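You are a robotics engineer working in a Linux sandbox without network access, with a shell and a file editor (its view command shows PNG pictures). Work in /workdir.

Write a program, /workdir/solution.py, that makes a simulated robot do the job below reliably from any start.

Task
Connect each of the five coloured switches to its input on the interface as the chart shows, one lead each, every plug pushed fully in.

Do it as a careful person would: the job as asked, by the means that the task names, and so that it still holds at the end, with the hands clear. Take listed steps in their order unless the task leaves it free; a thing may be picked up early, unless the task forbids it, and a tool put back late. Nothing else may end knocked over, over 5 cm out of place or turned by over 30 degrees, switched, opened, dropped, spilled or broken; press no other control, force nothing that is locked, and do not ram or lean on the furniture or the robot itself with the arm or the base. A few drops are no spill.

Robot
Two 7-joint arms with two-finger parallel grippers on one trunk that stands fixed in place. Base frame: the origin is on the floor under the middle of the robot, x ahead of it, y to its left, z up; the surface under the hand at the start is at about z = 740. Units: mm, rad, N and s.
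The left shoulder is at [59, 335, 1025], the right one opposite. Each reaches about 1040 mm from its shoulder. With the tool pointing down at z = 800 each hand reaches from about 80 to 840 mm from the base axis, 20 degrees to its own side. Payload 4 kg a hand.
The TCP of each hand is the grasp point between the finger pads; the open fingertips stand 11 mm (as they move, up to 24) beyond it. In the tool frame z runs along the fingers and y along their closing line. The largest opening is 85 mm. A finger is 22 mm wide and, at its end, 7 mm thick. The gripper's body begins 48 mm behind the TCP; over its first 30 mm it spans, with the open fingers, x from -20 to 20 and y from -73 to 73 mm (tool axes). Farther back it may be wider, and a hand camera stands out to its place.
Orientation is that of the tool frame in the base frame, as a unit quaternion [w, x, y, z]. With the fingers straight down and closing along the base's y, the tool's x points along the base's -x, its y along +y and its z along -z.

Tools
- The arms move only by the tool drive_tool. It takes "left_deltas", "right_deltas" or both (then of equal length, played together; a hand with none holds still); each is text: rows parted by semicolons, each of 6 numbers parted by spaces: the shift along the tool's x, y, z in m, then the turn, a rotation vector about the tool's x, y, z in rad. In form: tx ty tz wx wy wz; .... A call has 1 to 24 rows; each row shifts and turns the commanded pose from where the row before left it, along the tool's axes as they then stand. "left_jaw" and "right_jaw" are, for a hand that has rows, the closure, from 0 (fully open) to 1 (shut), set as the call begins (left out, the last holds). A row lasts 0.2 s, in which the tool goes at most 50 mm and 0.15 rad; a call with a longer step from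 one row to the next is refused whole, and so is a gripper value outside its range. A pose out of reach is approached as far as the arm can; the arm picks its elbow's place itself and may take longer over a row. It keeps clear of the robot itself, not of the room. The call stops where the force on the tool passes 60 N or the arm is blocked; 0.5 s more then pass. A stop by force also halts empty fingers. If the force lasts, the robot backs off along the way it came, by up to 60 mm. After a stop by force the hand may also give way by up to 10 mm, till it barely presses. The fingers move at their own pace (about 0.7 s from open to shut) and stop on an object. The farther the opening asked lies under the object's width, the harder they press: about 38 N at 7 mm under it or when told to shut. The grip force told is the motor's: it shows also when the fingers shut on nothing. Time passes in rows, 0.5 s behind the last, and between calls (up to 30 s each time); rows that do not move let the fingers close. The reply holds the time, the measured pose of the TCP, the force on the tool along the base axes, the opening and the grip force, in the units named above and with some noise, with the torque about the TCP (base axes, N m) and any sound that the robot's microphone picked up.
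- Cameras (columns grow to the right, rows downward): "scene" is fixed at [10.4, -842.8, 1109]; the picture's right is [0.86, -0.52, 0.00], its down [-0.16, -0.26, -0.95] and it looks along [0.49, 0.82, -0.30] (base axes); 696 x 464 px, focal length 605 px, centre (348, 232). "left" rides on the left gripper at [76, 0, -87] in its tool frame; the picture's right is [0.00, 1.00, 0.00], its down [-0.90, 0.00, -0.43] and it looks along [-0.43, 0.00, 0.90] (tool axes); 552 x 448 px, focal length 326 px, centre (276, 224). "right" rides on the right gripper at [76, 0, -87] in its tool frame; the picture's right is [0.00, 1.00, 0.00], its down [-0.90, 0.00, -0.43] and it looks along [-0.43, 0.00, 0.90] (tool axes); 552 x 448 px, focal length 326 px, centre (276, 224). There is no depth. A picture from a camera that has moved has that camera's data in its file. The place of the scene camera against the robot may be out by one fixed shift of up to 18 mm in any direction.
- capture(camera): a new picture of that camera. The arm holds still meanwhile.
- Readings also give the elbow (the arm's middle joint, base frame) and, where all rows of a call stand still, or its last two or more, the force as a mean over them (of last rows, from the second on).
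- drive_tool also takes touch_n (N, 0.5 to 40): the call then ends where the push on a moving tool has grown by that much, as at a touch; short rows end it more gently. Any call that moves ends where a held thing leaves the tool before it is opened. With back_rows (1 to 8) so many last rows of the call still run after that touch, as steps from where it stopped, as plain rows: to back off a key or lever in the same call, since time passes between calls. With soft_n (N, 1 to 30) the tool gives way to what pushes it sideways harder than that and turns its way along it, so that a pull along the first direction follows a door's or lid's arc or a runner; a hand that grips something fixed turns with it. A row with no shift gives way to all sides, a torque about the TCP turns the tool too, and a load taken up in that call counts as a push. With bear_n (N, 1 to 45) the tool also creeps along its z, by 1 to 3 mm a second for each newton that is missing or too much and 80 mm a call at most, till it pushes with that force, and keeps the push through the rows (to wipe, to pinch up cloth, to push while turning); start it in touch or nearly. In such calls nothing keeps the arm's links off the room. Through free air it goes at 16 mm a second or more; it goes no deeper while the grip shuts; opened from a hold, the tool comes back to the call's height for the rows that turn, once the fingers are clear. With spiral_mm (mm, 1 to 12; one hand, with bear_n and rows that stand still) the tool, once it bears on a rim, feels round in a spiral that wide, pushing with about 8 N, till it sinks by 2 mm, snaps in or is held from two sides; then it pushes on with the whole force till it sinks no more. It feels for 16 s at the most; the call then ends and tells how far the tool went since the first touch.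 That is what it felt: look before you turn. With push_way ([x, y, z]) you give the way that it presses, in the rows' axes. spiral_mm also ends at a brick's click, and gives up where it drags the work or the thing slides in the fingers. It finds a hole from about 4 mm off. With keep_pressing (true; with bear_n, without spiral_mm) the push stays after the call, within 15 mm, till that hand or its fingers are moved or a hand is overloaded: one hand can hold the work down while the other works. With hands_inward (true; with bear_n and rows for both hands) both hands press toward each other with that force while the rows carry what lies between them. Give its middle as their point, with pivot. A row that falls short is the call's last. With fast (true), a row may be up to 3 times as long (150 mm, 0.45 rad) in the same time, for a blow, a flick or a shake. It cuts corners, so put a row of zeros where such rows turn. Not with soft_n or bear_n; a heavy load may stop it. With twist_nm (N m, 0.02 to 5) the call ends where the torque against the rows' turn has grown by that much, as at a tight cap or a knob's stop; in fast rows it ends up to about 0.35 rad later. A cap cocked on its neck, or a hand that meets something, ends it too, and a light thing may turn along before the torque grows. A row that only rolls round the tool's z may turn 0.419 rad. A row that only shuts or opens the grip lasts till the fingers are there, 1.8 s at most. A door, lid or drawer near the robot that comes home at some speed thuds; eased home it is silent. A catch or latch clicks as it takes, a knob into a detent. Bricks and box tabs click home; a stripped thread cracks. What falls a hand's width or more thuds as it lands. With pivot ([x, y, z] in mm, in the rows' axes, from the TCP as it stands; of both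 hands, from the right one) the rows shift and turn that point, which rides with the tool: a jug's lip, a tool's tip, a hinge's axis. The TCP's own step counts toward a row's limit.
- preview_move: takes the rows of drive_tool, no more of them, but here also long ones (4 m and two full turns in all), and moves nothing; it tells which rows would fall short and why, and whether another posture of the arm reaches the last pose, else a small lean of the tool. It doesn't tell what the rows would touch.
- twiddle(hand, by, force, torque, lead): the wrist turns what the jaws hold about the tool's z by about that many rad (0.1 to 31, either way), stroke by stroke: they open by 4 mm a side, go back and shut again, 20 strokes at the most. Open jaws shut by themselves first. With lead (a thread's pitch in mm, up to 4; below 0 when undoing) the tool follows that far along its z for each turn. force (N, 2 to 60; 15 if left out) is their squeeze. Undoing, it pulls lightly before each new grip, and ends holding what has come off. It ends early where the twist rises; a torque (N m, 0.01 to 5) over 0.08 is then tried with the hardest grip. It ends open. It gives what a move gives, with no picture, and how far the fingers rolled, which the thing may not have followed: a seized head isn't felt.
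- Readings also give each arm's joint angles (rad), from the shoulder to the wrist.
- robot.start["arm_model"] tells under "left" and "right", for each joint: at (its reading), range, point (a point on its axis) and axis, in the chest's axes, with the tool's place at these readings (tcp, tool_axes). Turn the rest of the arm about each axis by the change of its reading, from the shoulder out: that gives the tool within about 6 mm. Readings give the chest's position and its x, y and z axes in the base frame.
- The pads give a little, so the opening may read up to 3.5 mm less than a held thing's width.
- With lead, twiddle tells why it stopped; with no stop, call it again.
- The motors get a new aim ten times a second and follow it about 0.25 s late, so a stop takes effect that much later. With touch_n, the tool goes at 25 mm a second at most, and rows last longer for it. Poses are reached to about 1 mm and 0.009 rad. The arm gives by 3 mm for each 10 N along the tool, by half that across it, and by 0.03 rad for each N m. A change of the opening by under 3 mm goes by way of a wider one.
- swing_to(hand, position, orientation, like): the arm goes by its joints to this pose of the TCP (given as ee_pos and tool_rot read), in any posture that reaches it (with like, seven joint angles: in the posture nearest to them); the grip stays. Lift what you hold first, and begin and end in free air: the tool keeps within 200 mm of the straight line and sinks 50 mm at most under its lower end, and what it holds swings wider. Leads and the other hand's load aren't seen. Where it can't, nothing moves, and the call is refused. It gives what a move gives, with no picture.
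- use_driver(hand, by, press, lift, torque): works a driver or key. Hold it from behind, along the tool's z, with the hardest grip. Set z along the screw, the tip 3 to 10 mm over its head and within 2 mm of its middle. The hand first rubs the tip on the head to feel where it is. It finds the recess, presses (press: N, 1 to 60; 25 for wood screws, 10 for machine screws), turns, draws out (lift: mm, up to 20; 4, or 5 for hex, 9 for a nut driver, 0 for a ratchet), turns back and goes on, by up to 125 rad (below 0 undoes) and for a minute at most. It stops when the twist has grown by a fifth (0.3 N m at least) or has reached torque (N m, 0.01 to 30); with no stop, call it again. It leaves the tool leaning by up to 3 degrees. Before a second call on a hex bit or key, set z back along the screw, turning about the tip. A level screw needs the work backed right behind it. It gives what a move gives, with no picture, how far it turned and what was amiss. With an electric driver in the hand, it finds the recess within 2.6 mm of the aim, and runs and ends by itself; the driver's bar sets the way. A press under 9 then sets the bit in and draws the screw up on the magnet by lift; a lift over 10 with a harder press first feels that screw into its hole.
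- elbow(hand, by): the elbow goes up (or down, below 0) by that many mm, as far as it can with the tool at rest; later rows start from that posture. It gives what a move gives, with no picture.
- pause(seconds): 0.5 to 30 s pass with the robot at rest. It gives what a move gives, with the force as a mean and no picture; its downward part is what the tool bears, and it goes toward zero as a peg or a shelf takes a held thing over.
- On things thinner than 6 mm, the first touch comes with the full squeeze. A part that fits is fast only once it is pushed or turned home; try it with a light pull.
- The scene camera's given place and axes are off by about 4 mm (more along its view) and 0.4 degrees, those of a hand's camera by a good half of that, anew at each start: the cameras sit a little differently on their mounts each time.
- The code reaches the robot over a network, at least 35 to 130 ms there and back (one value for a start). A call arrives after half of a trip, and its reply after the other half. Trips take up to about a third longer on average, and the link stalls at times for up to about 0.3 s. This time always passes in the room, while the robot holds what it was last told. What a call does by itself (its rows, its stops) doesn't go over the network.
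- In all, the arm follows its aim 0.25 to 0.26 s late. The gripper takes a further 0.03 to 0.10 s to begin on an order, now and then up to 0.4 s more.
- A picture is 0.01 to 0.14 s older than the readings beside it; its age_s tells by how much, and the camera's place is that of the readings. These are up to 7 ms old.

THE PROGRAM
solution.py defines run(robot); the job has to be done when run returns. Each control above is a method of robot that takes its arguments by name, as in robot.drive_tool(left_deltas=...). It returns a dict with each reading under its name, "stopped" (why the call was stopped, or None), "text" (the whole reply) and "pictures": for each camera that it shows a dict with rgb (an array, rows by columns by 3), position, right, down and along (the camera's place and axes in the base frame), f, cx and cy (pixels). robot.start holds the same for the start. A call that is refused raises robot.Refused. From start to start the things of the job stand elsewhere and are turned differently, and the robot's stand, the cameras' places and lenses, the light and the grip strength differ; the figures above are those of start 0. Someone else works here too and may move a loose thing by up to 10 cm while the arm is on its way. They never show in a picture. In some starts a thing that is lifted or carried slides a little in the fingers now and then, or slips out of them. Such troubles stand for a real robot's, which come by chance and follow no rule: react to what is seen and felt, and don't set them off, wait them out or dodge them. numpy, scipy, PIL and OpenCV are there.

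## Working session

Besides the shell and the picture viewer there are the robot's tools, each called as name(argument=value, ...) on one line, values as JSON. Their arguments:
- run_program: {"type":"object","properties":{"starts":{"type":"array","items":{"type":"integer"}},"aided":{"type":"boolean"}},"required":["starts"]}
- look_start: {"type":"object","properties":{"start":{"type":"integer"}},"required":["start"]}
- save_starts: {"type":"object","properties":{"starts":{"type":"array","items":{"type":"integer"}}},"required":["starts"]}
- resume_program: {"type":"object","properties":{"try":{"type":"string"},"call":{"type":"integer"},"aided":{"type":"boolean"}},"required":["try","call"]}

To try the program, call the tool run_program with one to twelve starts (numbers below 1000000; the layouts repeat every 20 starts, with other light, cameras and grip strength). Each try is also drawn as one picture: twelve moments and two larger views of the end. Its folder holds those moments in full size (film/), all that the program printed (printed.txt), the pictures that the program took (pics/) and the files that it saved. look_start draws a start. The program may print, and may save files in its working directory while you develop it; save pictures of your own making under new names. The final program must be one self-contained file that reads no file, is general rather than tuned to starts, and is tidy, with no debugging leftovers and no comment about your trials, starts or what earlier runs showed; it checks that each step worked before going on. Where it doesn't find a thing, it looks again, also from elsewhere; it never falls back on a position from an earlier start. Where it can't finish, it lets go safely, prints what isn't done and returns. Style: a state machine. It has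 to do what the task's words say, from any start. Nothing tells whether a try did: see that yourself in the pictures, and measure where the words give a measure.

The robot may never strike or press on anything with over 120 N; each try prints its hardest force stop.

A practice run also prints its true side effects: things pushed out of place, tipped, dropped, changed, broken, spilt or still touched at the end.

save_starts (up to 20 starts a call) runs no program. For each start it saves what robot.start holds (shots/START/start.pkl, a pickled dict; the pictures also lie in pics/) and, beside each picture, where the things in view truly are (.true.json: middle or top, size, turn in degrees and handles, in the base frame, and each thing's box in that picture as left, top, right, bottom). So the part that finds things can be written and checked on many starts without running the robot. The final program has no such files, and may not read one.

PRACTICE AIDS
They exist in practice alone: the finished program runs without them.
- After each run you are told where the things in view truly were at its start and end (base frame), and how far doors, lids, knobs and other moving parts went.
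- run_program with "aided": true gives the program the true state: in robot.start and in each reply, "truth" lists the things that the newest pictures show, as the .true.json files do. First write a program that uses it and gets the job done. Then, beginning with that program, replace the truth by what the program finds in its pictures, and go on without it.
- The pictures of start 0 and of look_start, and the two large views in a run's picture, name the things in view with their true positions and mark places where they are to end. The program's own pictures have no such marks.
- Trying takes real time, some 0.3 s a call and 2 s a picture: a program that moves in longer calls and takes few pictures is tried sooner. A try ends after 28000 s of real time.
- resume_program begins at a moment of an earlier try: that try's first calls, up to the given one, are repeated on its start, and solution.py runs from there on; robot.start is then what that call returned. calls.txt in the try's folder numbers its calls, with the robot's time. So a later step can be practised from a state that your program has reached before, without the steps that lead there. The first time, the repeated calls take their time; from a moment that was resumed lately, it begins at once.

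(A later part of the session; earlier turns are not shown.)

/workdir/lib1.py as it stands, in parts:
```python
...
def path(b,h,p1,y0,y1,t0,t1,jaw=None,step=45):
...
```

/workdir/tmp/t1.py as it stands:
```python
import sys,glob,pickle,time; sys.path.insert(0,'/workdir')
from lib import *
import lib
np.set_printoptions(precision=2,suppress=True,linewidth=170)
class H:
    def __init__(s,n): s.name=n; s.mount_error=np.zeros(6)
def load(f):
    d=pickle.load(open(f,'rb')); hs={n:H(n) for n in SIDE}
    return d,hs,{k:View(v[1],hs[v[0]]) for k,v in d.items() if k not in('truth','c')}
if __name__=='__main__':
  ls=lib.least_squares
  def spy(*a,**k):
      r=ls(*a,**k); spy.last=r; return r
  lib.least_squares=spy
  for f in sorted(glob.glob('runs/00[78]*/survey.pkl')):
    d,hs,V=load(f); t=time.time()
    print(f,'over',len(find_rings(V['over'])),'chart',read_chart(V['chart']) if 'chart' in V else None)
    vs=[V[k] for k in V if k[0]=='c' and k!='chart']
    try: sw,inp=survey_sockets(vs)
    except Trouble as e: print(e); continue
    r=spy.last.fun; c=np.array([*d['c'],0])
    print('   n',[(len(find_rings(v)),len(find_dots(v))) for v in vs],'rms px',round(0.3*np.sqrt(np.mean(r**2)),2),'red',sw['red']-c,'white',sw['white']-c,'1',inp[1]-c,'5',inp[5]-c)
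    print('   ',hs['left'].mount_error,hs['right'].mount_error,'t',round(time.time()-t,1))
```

View /workdir/tmp/v.png

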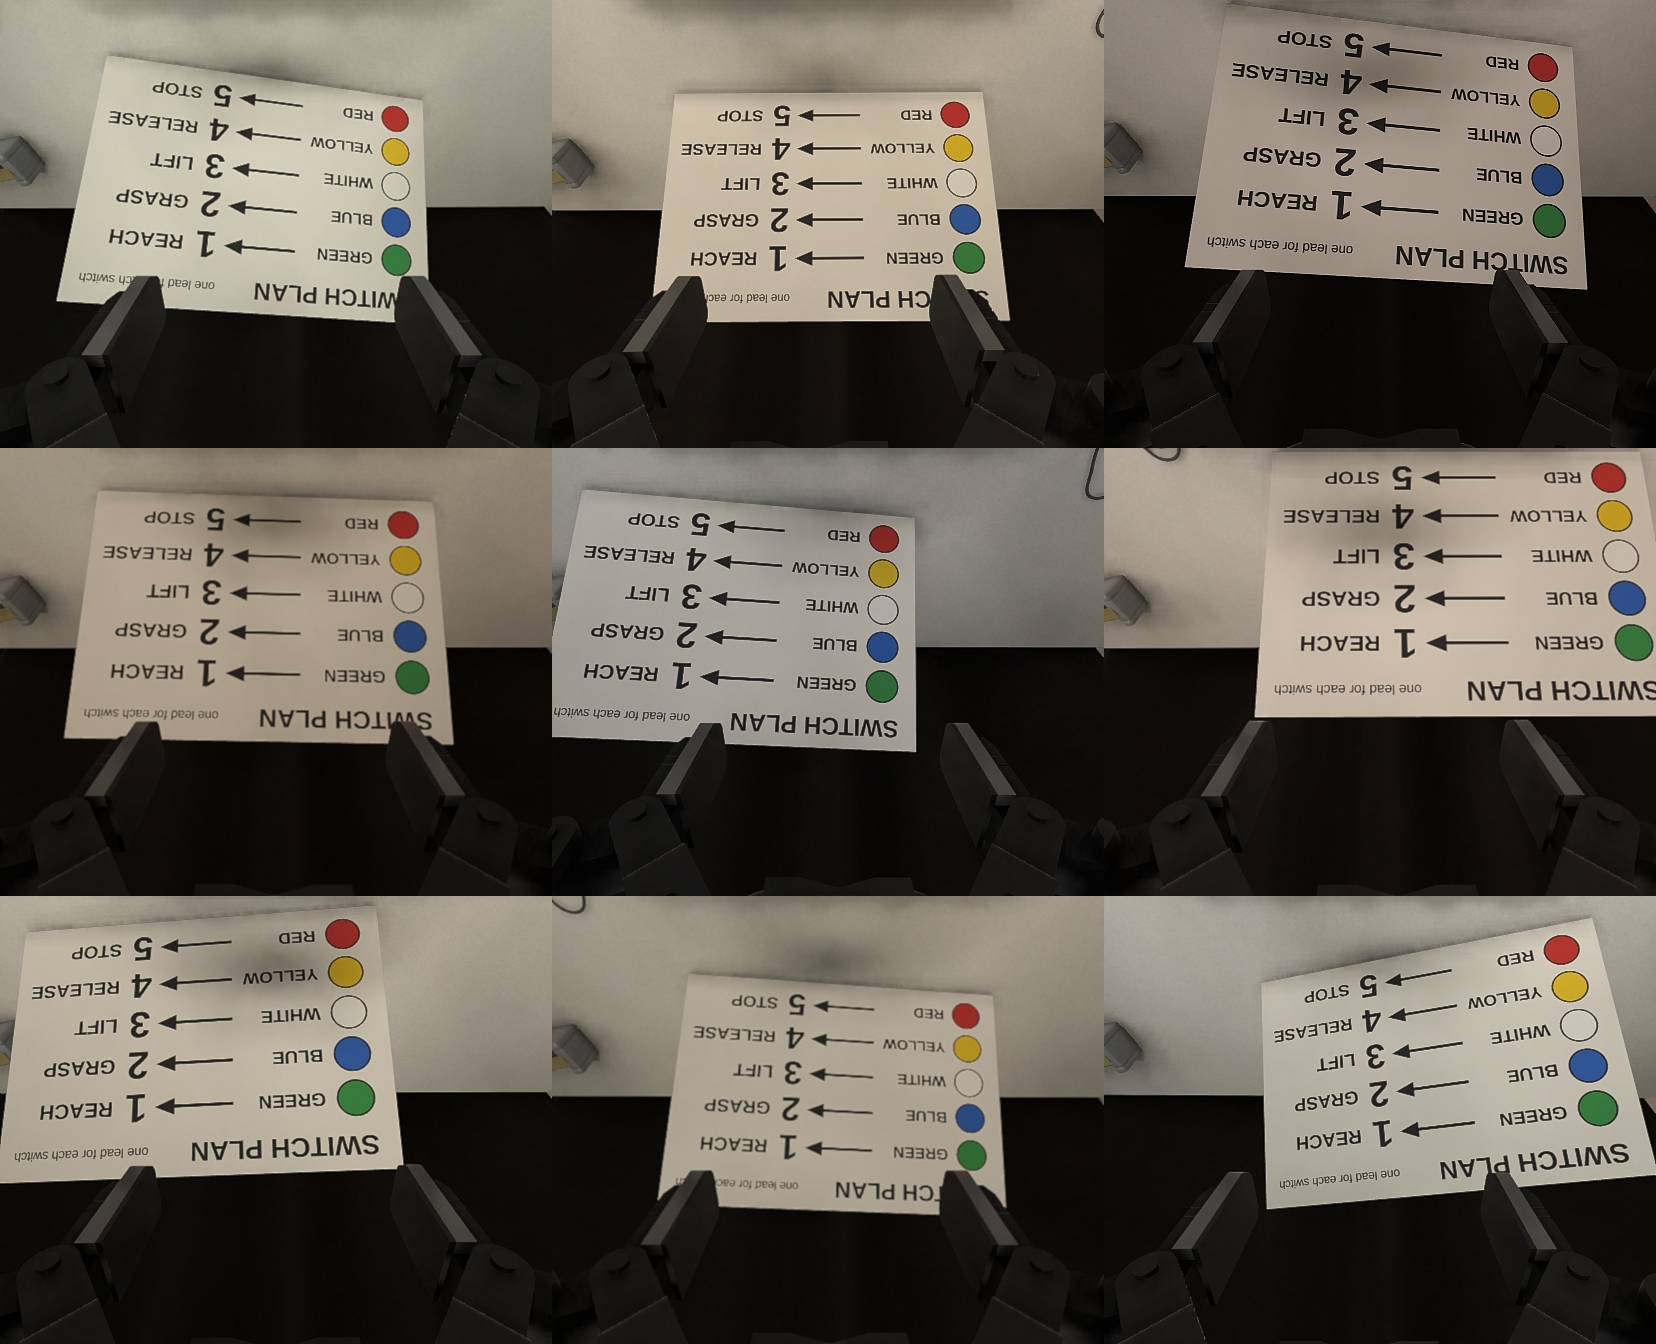

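```bash
cd /workdir; for r in 002 003 004 005 006; do echo == $r; ls runs/${r}_start0 | tr '\n' ' '; echo; head -c 1500 runs/${r}_start0/printed.txt; done; cat runs/005_start0/calls.txt | cut -c1-150 | head -60
```

```text
== 002
calls.txt film film.png pics printed.txt solution.py 
/workdir/runs/002_start0 ['Refused', 'start']
go right [ 450 -300 1000] -> [ 450.9 -298.8 1002.3] ang 0.0 stop None F [0.6, 0.5, -0.7] gap 85.2 0.1 t 2.4 real 2.3 []
clock: 2.4
left_ee_pos: [494.6, 225.5, 1041.6]
left_tool_rot: [0.0, 0.0, 1.0, 0.0]
left_wrist_force: [0.6, -0.4, 0.0]
left_ft_torque: [0.04, -0.03, 0.01]
left_finger_gap: 85.2
left_grasp_force: 0.0
left_joint angles: [-0.206, 0.417, -0.665, 1.44, 0.258, 1.374, 2.674]
left_elbow: [221.6, 371.9, 1410.0]
right_ee_pos: [450.9, -298.8, 1002.3]
right_tool_rot: [0.0, 0.0, 1.0, 0.0]
right_wrist_force: [0.6, 0.5, -0.7]
right_ft_torque: [-0.04, 0.05, 0.01]
right_finger_gap: 85.2
right_grasp_force: 0.1
right_joint angles: [-0.18, 0.265, -0.326, 1.712, 0.091, 1.178, 2.971]
right_elbow: [167.8, -354.4, 1428.3]
right joints allow a turn about the tool's z of: [6.283, -0.175]
chest position: [0.1, -0.1, 1024.9]
chest axes: [[1.0, 0.0, 0.0], [0.0, 1.0, 0.0], [0.0, 0.0, 1.0]]
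dict_keys(['stopped', 'text', 'clock', 'left_ee_pos', 'left_tool_rot', 'left_wrist_force', 'left_ft_torque', 'left_finger_gap', 'left_grasp_force', 'left_joint angles', 'left_elbow', 'right_ee_pos', 'right_tool_rot', 'right_wrist_force', 'right_ft_torque', 'right_finger_gap', 'right_grasp_force', 'right_joint angles', 'right_elbow', "right joints allow a turn about the tool's z of", 'chest position', 'chest axes', 'truth', 'pictures'])
Traceback (most recent call last):
a0.pkl a1.pkl a2.pkl a3.pkl a4.pkl a5.pkl a6.pkl a7.pkl a8.pkl calls.txt film film.png pics printed.txt solution.py 
/workdir/runs/003_start0 ['Refused', 'start']
go right [ 450 -300 1000] -> [ 450.  -299.4 1002.1] ang 0.16 stop None F [0.5, 0.5, -0.6] gap 85.2 0.1 t 1.8 real 1.8 []
clock: 1.8
left_ee_pos: [494.7, 225.3, 1041.6]
left_tool_rot: [0.0, 0.0, 1.0, 0.0]
left_wrist_force: [0.7, -0.4, 0.0]
left_ft_torque: [0.04, -0.02, 0.01]
left_finger_gap: 85.2
left_grasp_force: 0.0
left_joint angles: [-0.206, 0.417, -0.665, 1.438, 0.258, 1.374, 2.674]
left_elbow: [221.6, 371.9, 1410.0]
right_ee_pos: [450.0, -299.4, 1002.1]
right_tool_rot: [0.0, 0.001, 1.0, 0.001]
right_wrist_force: [0.5, 0.5, -0.6]
right_ft_torque: [-0.04, 0.04, 0.01]
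right_finger_gap: 85.2
right_grasp_force: 0.1
right_joint angles: [-0.182, 0.264, -0.326, 1.716, 0.089, 1.176, 2.974]
right_elbow: [166.8, -354.4, 1429.3]
right joints allow a turn about the tool's z of: [6.283, -0.175]
chest position: [0.1, -0.1, 1024.9]
chest axes: [[1.0, -0.0001, 0.0], [0.0001, 1.0, 0.0], [0.0, 0.0, 1.0]]
dict_keys(['stopped', 'text', 'clock', 'left_ee_pos', 'left_tool_rot', 'left_wrist_force', 'left_ft_torque', 'left_finger_gap', 'left_grasp_force', 'left_joint angles', 'left_elbow', 'right_ee_pos', 'right_tool_rot', 'right_wrist_force', 'right_ft_torque', 'right_finger_gap', 'right_grasp_force', 'right_joint angles', 'right_elbow', "right joints allow a turn about the tool's z of", 'chest position', 'chest axes', 'truth', 'pictures'])
cap right a0 real 1.4
taken
[{'name': 'jack lead', 'centre': [585.0, 431.0, 742.0], 'corners': [[665.0, 417.0,== 004
b0.pkl b1.pkl b2.pkl b3.pkl b4.pkl b5.pkl b6.pkl calls.txt film film.png pics printed.txt solution.py 
go right [ 330. -400.  900.] err [-0.1 -0.4  0.9] ang [0.23 0.   0.  ] F [-0.7, 0.7, 0.4] gap 85.2 0.1 t 3.0 q [-1.03  0.27 -0.92  2.21  0.3   0.78  3.06] 
go right [ 330. -400.  900.] err [0.1 0.  0.9] ang [0. 0. 0.] F [0.1, -0.2, 0.4] gap 85.2 0.1 t 3.8 q [-1.03  0.27 -0.91  2.21  0.3   0.78  3.06] 
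go right [ 330. -400.  900.] err [0.1 0.  0.9] ang [0. 0. 0.] F [-0.4, 0.1, -0.3] gap 85.2 0.1 t 4.7 q [-1.03  0.27 -0.91  2.21  0.3   0.78  3.06] 
go right [ 330. -400.  900.] err [0.1 0.  0.9] ang [0. 0. 0.] F [0.8, 0.1, -0.1] gap 85.2 0.1 t 6.5 q [-1.03  0.27 -0.91  2.21  0.3   0.78  3.06] 
go right [ 331. -400.  900.] err [-0.1 -0.5  0.6] ang [ 0.    0.   -0.11] F [-1.4, 0.5, 0.3] gap 85.2 0.1 t 7.3 q [-1.04  0.28 -0.94  2.21  0.32  0.79  3.04] 
go right [ 331.  -399.5  900. ] err [0.8 0.1 1. ] ang [0. 0. 0.] F [0.9, 0.8, -0.3] gap 85.2 0.0 t 8.2 q [-1.06  0.29 -0.97  2.21  0.34  0.79  3.01] 
go right [ 331.  -399.5  899.5] err [-0.3  0.5  0.1] ang [0. 0. 0.] F [0.6, -0.1, -0.1] gap 85.2 0.1 t 9.0 q [-1.09  0.3  -1.    2.21  0.36  0.79  2.98] 
go right [ 330.  -399.5  899.5] err [ 0.4 -0.1  0.3] ang [ 0.    0.   -0.11] F [0.1, -0.4, -0.3] gap 85.2 0.0 t 9.8 q [-1.11  0.31 -1.03  2.21  0.38  0.8   2.97] 
go right [ 330.  -400.   899.5] err [0.6 0.2 0.3] ang [0. 0. 0.] F [0.0, 0.2, -0.8] gap 85.2 0.0 t 10.6 q [-1.12  0.32 -1.06  2.21  0.39  0.81  2.95] 
go right [ 320. -400.  780.] err [0.7 0.3 1.9] ang [0. 0. 0.] F [-0.4, 0.1, 1.0] gap 60.2 0.1 t 12.5 q [-0.7   0.57 -0.57  2.== 005
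c0.pkl c1.pkl c2.pkl c3.pkl c4.pkl c5.pkl c6.pkl c7.pkl c8.pkl c9.pkl calls.txt film film.png pics printed.txt solution.py 
go right [ 388.3 -406.9  826. ] err [-0.45 -0.79  1.2 ] ang [ 0.04  0.23 -0.12] F [-0.5, 1.2, 0.5] gap 30.1 0.1 t 2.7 q [-0.42  0.45 -0.24  2.16  0.2   0.55  2.81] 
go right [ 388.3 -406.9  765.5] err [ 0.75 -0.89  2.5 ] ang [ 0.04  0.23 -0.12] F [-0.6, -0.1, 0.0] gap 30.1 0.0 t 3.7 q [-0.39  0.61 -0.21  2.21  0.34  0.36  2.67] 
go right [ 388.3 -406.9  765.5] err [ 0.55 -1.39  1.6 ] ang [ 0.04  0.23 -0.12] F [0.3, 0.7, -0.4] gap 12.1 38.4 t 4.7 q [-0.39  0.61 -0.21  2.21  0.34  0.36  2.67] 
go right [ 388.3 -406.9 1000. ] err [-0.65  0.71  2.9 ] ang [-0.09  0.13 -0.24] F [0.9, -0.4, 1.0] gap 12.1 38.6 t 6.6 q [-0.62  0.15 -0.45  1.86  0.07  1.15  2.93] 
path right [ 330. -380. 1220.] err [-0.1 -0.4  2.5] ang [0.16 0.16 0.08] F [0.1, -0.7, 0.4] gap 12.1 37.8 t 14.6 q [-0.56 -0.06 -0.33  1.34 -0.02  1.85 -1.35] 
path right [ 330. -380. 1160.] err [ 0.4 -1.1  1.6] ang [ 0.   -0.16 -0.32] F [0.4, 0.4, -0.1] gap 12.1 37.9 t 16.0 q [-0.56 -0.09 -0.32  1.57 -0.03  1.66 -1.34] 
path right [350.  -34.5 993.1] err [-1.3  -0.7   1.32] ang [-0.03  0.11 -0.04] F [0.1, -0.1, -0.8] gap 12.1 37.9 t 19.2 q [-0.32  0.26 -0.68  2.16 -0.95  0.74 -1.19] 
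[[ 0.   -1.   -0.  ]
 [-0.71 -0.    0.71]
 [-0.71  0.   -0.71]] [[ 0.   -1.    0.  ]
 [-0.71 -0.   -0.71]
 [ 0.71  0.   -0.71]]
path left [ 350.    48.4 1048.4] err [ 0.    0.05 -0.85] ang [0.1  0.03 0.07] F [-0.1, -0.6, 0.3] gap 35.2 0.0 t 22.9 q [-0.34  0.12 -0.6   2.07 -0.88  0.96  1.84] 
go left [ 350.    6. 1006.] err [ 0.3   0.38 -0.12] an== 006
calls.txt d0.pkl d1.pkl d2.pkl d3.pkl d4.pkl film film.png pics printed.txt solution.py 
go left [362.  -20.  823.8] err [-0.7 -0.1  3.1] ang [ 0.24 -0.24  0.  ] F [0.0, 0.6, 0.7] gap 11.8 37.9 t 35.8 q [ 0.86  0.63 -0.    1.76  0.01  0.75  0.7 ] stopped in row 6 (left hand): the force on the tool changed by as much as was asked; the commanded pose now lies on the row's line, as far along as the tool got
     ["stopped in row 6 (left hand): the force on the tool changed by as much as was asked; the commanded pose now lies on the row's line, as far along as the tool got"]
go left [361.3 -20.1 826.9] err [  2.3   0.1 -13.9] ang [-0.08 -0.57 -0.  ] F [1.1, 0.7, 1.1] gap 11.8 37.8 t 38.9 q [ 0.86  0.65 -0.    1.78  0.02  0.71  0.7 ] stopped in row 4 (left hand): it sank and bears again, or is held from two sides; the commanded pose is now the measured one
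     ['the left tool went since the first touch: [0.8, 0.2, -12.8]', 'heard: snap', 'stopped in row 4 (left hand): it sank and bears again, or is held from two sides; the commanded pose is now the measured one']
go left [363.6 -20.  813. ] err [0. 0. 0.] ang [-0.08  0.08 -0.  ] F [-0.1, -1.3, 0.6] gap 11.8 38.1 t 40.5 q [ 0.86  0.65 -0.    1.77  0.02  0.71  0.7 ] 
go left [363.6 -20.  813. ] err [ 0.1 -1.3 -6.8] ang [-0.24  0.08 -0.08] F [-3.8, 4.9, 23.9] gap 11.8 37.8 t 42.3 q [ 0.85  0.67 -0.01  1.78  0.02  0.69  0.7 ] 
go left [363.7 -21.3 806.2] err [-0.1  0.   0. ] ang [0. 0. 0.] F [0.8, -0.1, 0.0] gap 30.4 0.0 t 44.2 q [ 0.85  0.66 -0.01  1.78  0.02  0.69  0.69] 
go left [363.7 -21.3 906.2] err [ -0.5  -0.7 -11 2.7 s drive_tool
2 3.7 s drive_tool
3 4.7 s drive_tool
4 6.6 s drive_tool
5 12.0 s drive_tool
6 14.6 s drive_tool
7 14.7 s capture
8 16.0 s drive_tool
9 19.2 s drive_tool
10 19.3 s capture
11 19.5 s capture
12 22.9 s drive_tool
13 23.0 s capture
14 24.7 s drive_tool
15 24.8 s capture
16 24.9 s capture
17 26.1 s drive_tool
18 26.3 s capture
19 26.4 s capture
20 27.6 s drive_tool
21 28.0 s capture
22 29.0 s drive_tool
23 29.1 s capture
24 29.3 s capture
25 30.9 s drive_tool
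26 32.9 s drive_tool
27 33.0 s capture
28 33.2 s capture
29 34.0 s drive_tool
30 34.2 s capture
```

```bash
cd /workdir; cat > tmp/t3.py <<'E'
import sys; sys.path.insert(0,'/workdir/tmp')
from t1 import *
from PIL import Image
ims=[]
for f in sorted(glob.glob('runs/00[78]*/survey.pkl'))[:3]:
    d,hs,V=load(f)
    ims.append(np.hstack([V[k].rgb.astype(np.uint8)[:300] for k in ('s0left','s1left','s0right')]))
Image.fromarray(np.vstack(ims)).save('tmp/v.png')
print(d['truth'][:30])
E
python tmp/t3.py | head -c 3000
```

```text
[{'name': 'jack lead', 'centre': [537.0, 512.0, 743.0], 'corners': [[614.0, 540.0, 742.0], [599.0, 564.0, 742.0], [444.0, 481.0, 746.0], [466.0, 447.0, 747.0]], 'top_z': 747.0}, {'name': 'jack plug', 'centre': [425.0, 470.0, 746.0], 'size': [12.0, 12.0, 49.0], 'yaw': 106.0, 'tilt': 90, 'foot_top_z': [740.0, 752.0]}, {'name': 'jack plug', 'centre': [447.0, 436.0, 746.0], 'size': [12.0, 12.0, 49.0], 'yaw': 173.0, 'tilt': 89, 'foot_top_z': [739.0, 753.0]}, {'name': 'jack lead', 'centre': [456.0, 430.0, 742.0], 'corners': [[537.0, 434.0, 742.0], [530.0, 461.0, 742.0], [359.0, 424.0, 746.0], [369.0, 385.0, 746.0]], 'top_z': 746.0}, {'name': 'jack plug', 'centre': [337.0, 418.0, 746.0], 'size': [12.0, 12.0, 49.0], 'yaw': 97.0, 'tilt': 90, 'foot_top_z': [740.0, 752.0]}, {'name': 'jack plug', 'centre': [348.0, 380.0, 746.0], 'size': [12.0, 12.0, 49.0], 'yaw': 80.0, 'tilt': 90, 'foot_top_z': [740.0, 752.0]}, {'name': 'jack lead', 'centre': [451.0, 294.0, 742.0], 'corners': [[531.0, 282.0, 742.0], [527.0, 313.0, 742.0], [359.0, 313.0, 746.0], [353.0, 274.0, 746.0]], 'top_z': 746.0}, {'name': 'jack plug', 'centre': [336.0, 316.0, 746.0], 'size': [12.0, 12.0, 49.0], 'yaw': 75.0, 'tilt': 90, 'foot_top_z': [740.0, 752.0]}, {'name': 'jack plug', 'centre': [331.0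, 277.0, 746.0], 'size': [12.0, 12.0, 49.0], 'yaw': 60.0, 'tilt': 90, 'foot_top_z': [740.0, 752.0]}, {'name': 'jack lead', 'centre': [363.0, -155.0, 742.0], 'corners': [[433.0, -190.0, 742.0], [276.0, -100.0, 746.0], [276.0, -100.0, 746.0], [417.0, -215.0, 742.0]], 'top_z': 746.0}, {'name': 'jack plug', 'centre': [254.0, -104.0, 746.0], 'size': [12.0, 12.0, 49.0], 'yaw': 89.0, 'tilt': 90, 'foot_top_z': [740.0, 752.0]}, {'name': 'jack plug', 'centre': [263.0, -143.0, 746.0], 'size': [12.0, 12.0, 49.0], 'yaw': 85.0, 'tilt': 90, 'foot_top_z': [740.0, 752.0]}, {'name': 'jack lead', 'centre': [415.0, -348.0, 742.0], 'corners': [[495.0, -331.0, 742.0], [483.0, -305.0, 742.0], [320.0, -367.0, 746.0], [336.0, -404.0, 746.0]], 'top_z': 746.0}, {'name': 'jack plug', 'centre': [299.0, -376.0, 746.0], 'size': [12.0, 12.0, 49.0], 'yaw': 103.0, 'tilt': 90, 'foot_top_z': [740.0, 752.0]}, {'name': 'jack plug', 'centre': [315.0, -413.0, 746.0], 'size': [12.0, 12.0, 49.0], 'yaw': 78.0, 'tilt': 90, 'foot_top_z': [740.0, 752.0]}, {'name': 'white access switch', 'centre': [542.0, -140.0, 780.0], 'handles': [[542.0, -140.0, 787.0]], 'moves': 'slides', 'axis': [0.0, 0.0, -1.0], 'now': -0.0, 'shut_open': [0.0, 3.0]}]
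```

View /workdir/tmp/v.png

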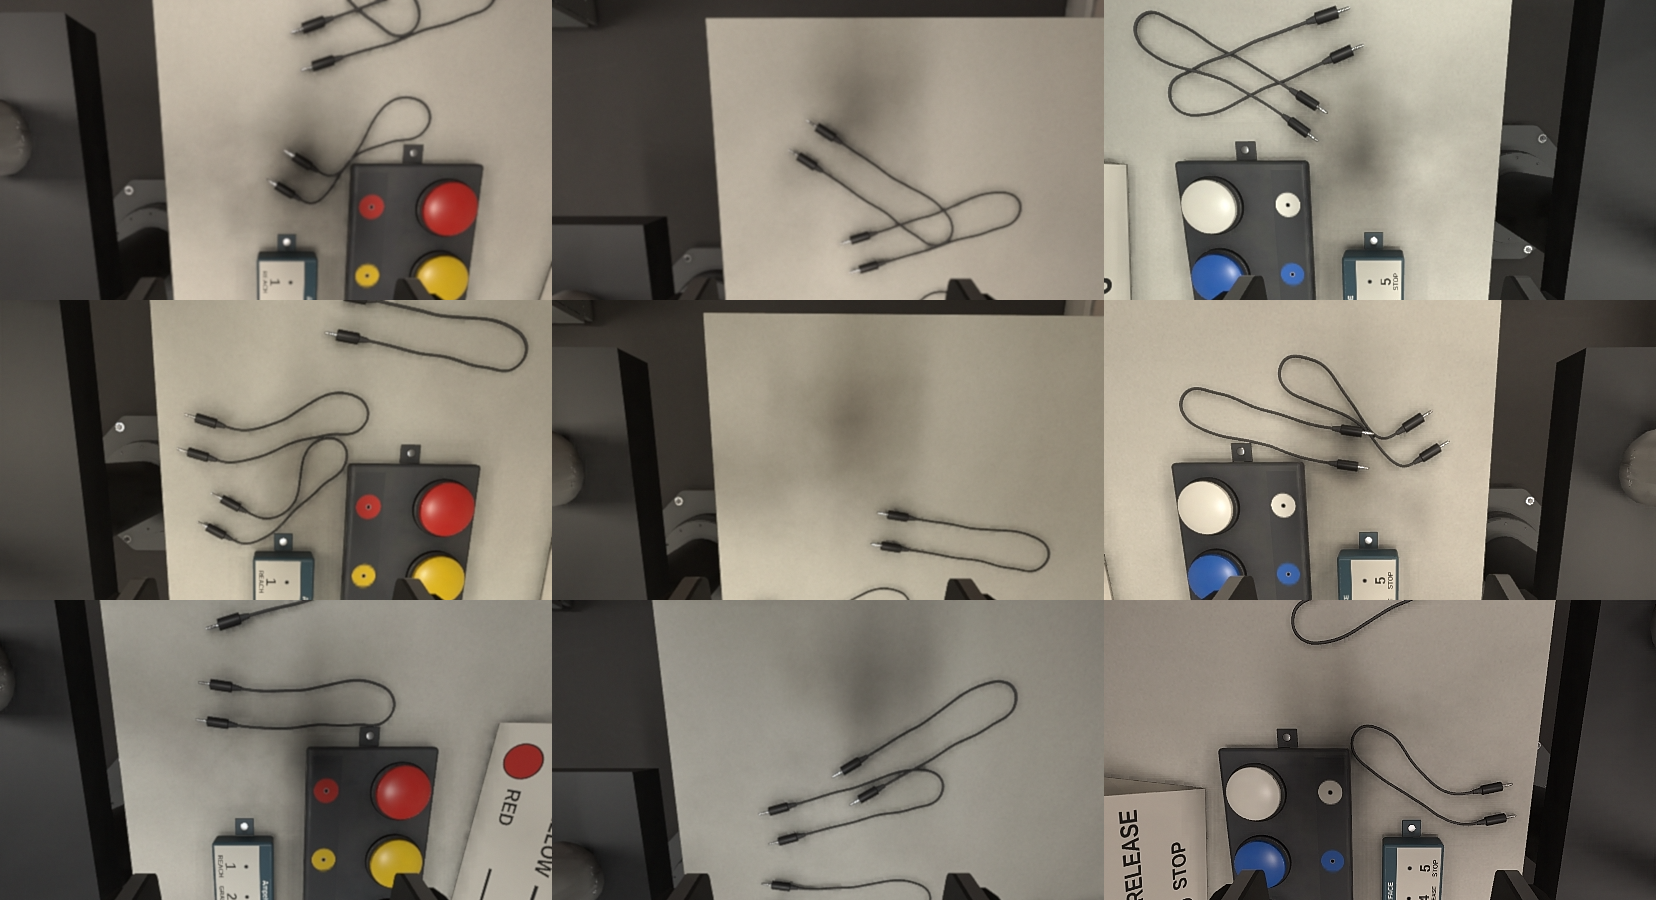

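```bash
cd /workdir; ls runs/005_start0/pics runs/006_start0/pics; cat tmp/mm.py; python tmp/mm.py tmp/v.png 3 0.8 runs/005_start0/pics/*.png; cat kin.py
```

```text
runs/005_start0/pics:
000_left.json
000_left.png
000_right.json
000_right.png
000_scene.json
000_scene.png
009_scene.json
009_scene.png
012_scene.json
012_scene.png
013_right.json
013_right.png
015_left.json
015_left.png
018_left.json
018_left.png
019_right.json
019_right.png
021_scene.json
021_scene.png
022_right.json
022_right.png
024_right.json
024_right.png
026_right.json
026_right.png
027_left.json
027_left.png
031_left.json
031_left.png
032_scene.json
032_scene.png
034_left.json
034_left.png

runs/006_start0/pics:
037_left.json
037_left.png
040_left.json
040_left.png
043_left.json
043_left.png
046_left.json
046_left.png
048_left.json
048_left.png
049_scene.json
049_scene.png
051_scene.json
051_scene.png
import sys, numpy as np, glob
from PIL import Image
# usage: mm.py out cols scale files...
out,cols,sc=sys.argv[1],int(sys.argv[2]),float(sys.argv[3])
ims=[Image.open(f).convert('RGB') for f in sys.argv[4:]]
ims=[i.resize((int(i.width*sc),int(i.height*sc)),Image.LANCZOS) for i in ims]
W=max(i.width for i in ims);H=max(i.height for i in ims)
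M=Image.new('RGB',(W*cols,H*((len(ims)+cols-1)//cols)))
for k,i in enumerate(ims): M.paste(i,(W*(k%cols),H*(k//cols)))
M.save(out)
import numpy as np
from scipy.spatial.transform import Rotation as Rot
def rodr(a,t):
    K=np.array([[0,-a[2],a[1]],[a[2],0,-a[0]],[-a[1],a[0],0]])
    return np.eye(3)+np.sin(t)*K+(1-np.cos(t))*K@K
def rotvec(R): return Rot.from_matrix(R).as_rotvec()
class Kin:
    def __init__(s,start,h):
        m=start['arm_model'][h]; C=np.array(start['chest axes']).T; c=np.array(start['chest position'])
        s.at=np.array(m['at']); s.lo,s.hi=np.array(m['range']).T
        s.pt=np.array(m['point'])@C.T+c; s.ax=np.array(m['axis'])@C.T; s.ax/=np.linalg.norm(s.ax,axis=1)[:,None]
        s.tcp=C@np.array(m['tcp'])+c; s.R0=Rot.from_matrix(C@np.array(m['tool_axes']).T).as_matrix()
    def fk(s,q):
        R=np.eye(3);t=np.zeros(3);P=[];A=[]
        for i in range(7):
            P.append(R@s.pt[i]+t);A.append(R@s.ax[i])
            Q=rodr(s.ax[i],q[i]-s.at[i]); t=t+R@(s.pt[i]-Q@s.pt[i]); R=R@Q
        return R@s.tcp+t,R@s.R0,np.array(P),np.array(A)
    def ik(s,p,R,q,it=60,center=0.0):
        q=np.array(q,float)
        mid=(s.lo+s.hi)/2;half=(s.hi-s.lo)/2
        for k in range(it):
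            pp,RR,P,A=s.fk(q)
            e=np.r_[(p-pp)/300,rotvec(R@RR.T)]
            J=np.vstack([np.cross(A,pp-P).T/300,A.T])
            Ji=J.T@np.linalg.inv(J@J.T+1e-3*np.eye(6))
            d=Ji@e
            if center and k<it-8:
                u=(q-mid)/half
                d+=(np.eye(7)-np.linalg.pinv(J)@J)@(-center*u**5)
            elif np.linalg.norm(e)<1e-4: break
            n=np.abs(d).max()
            if n>0.4:d*=0.4/n
            q=np.clip(q+d,s.lo,s.hi)
        return q,np.linalg.norm(e)
    def margin(s,q): return np.minimum(q-s.lo,s.hi-q)
```

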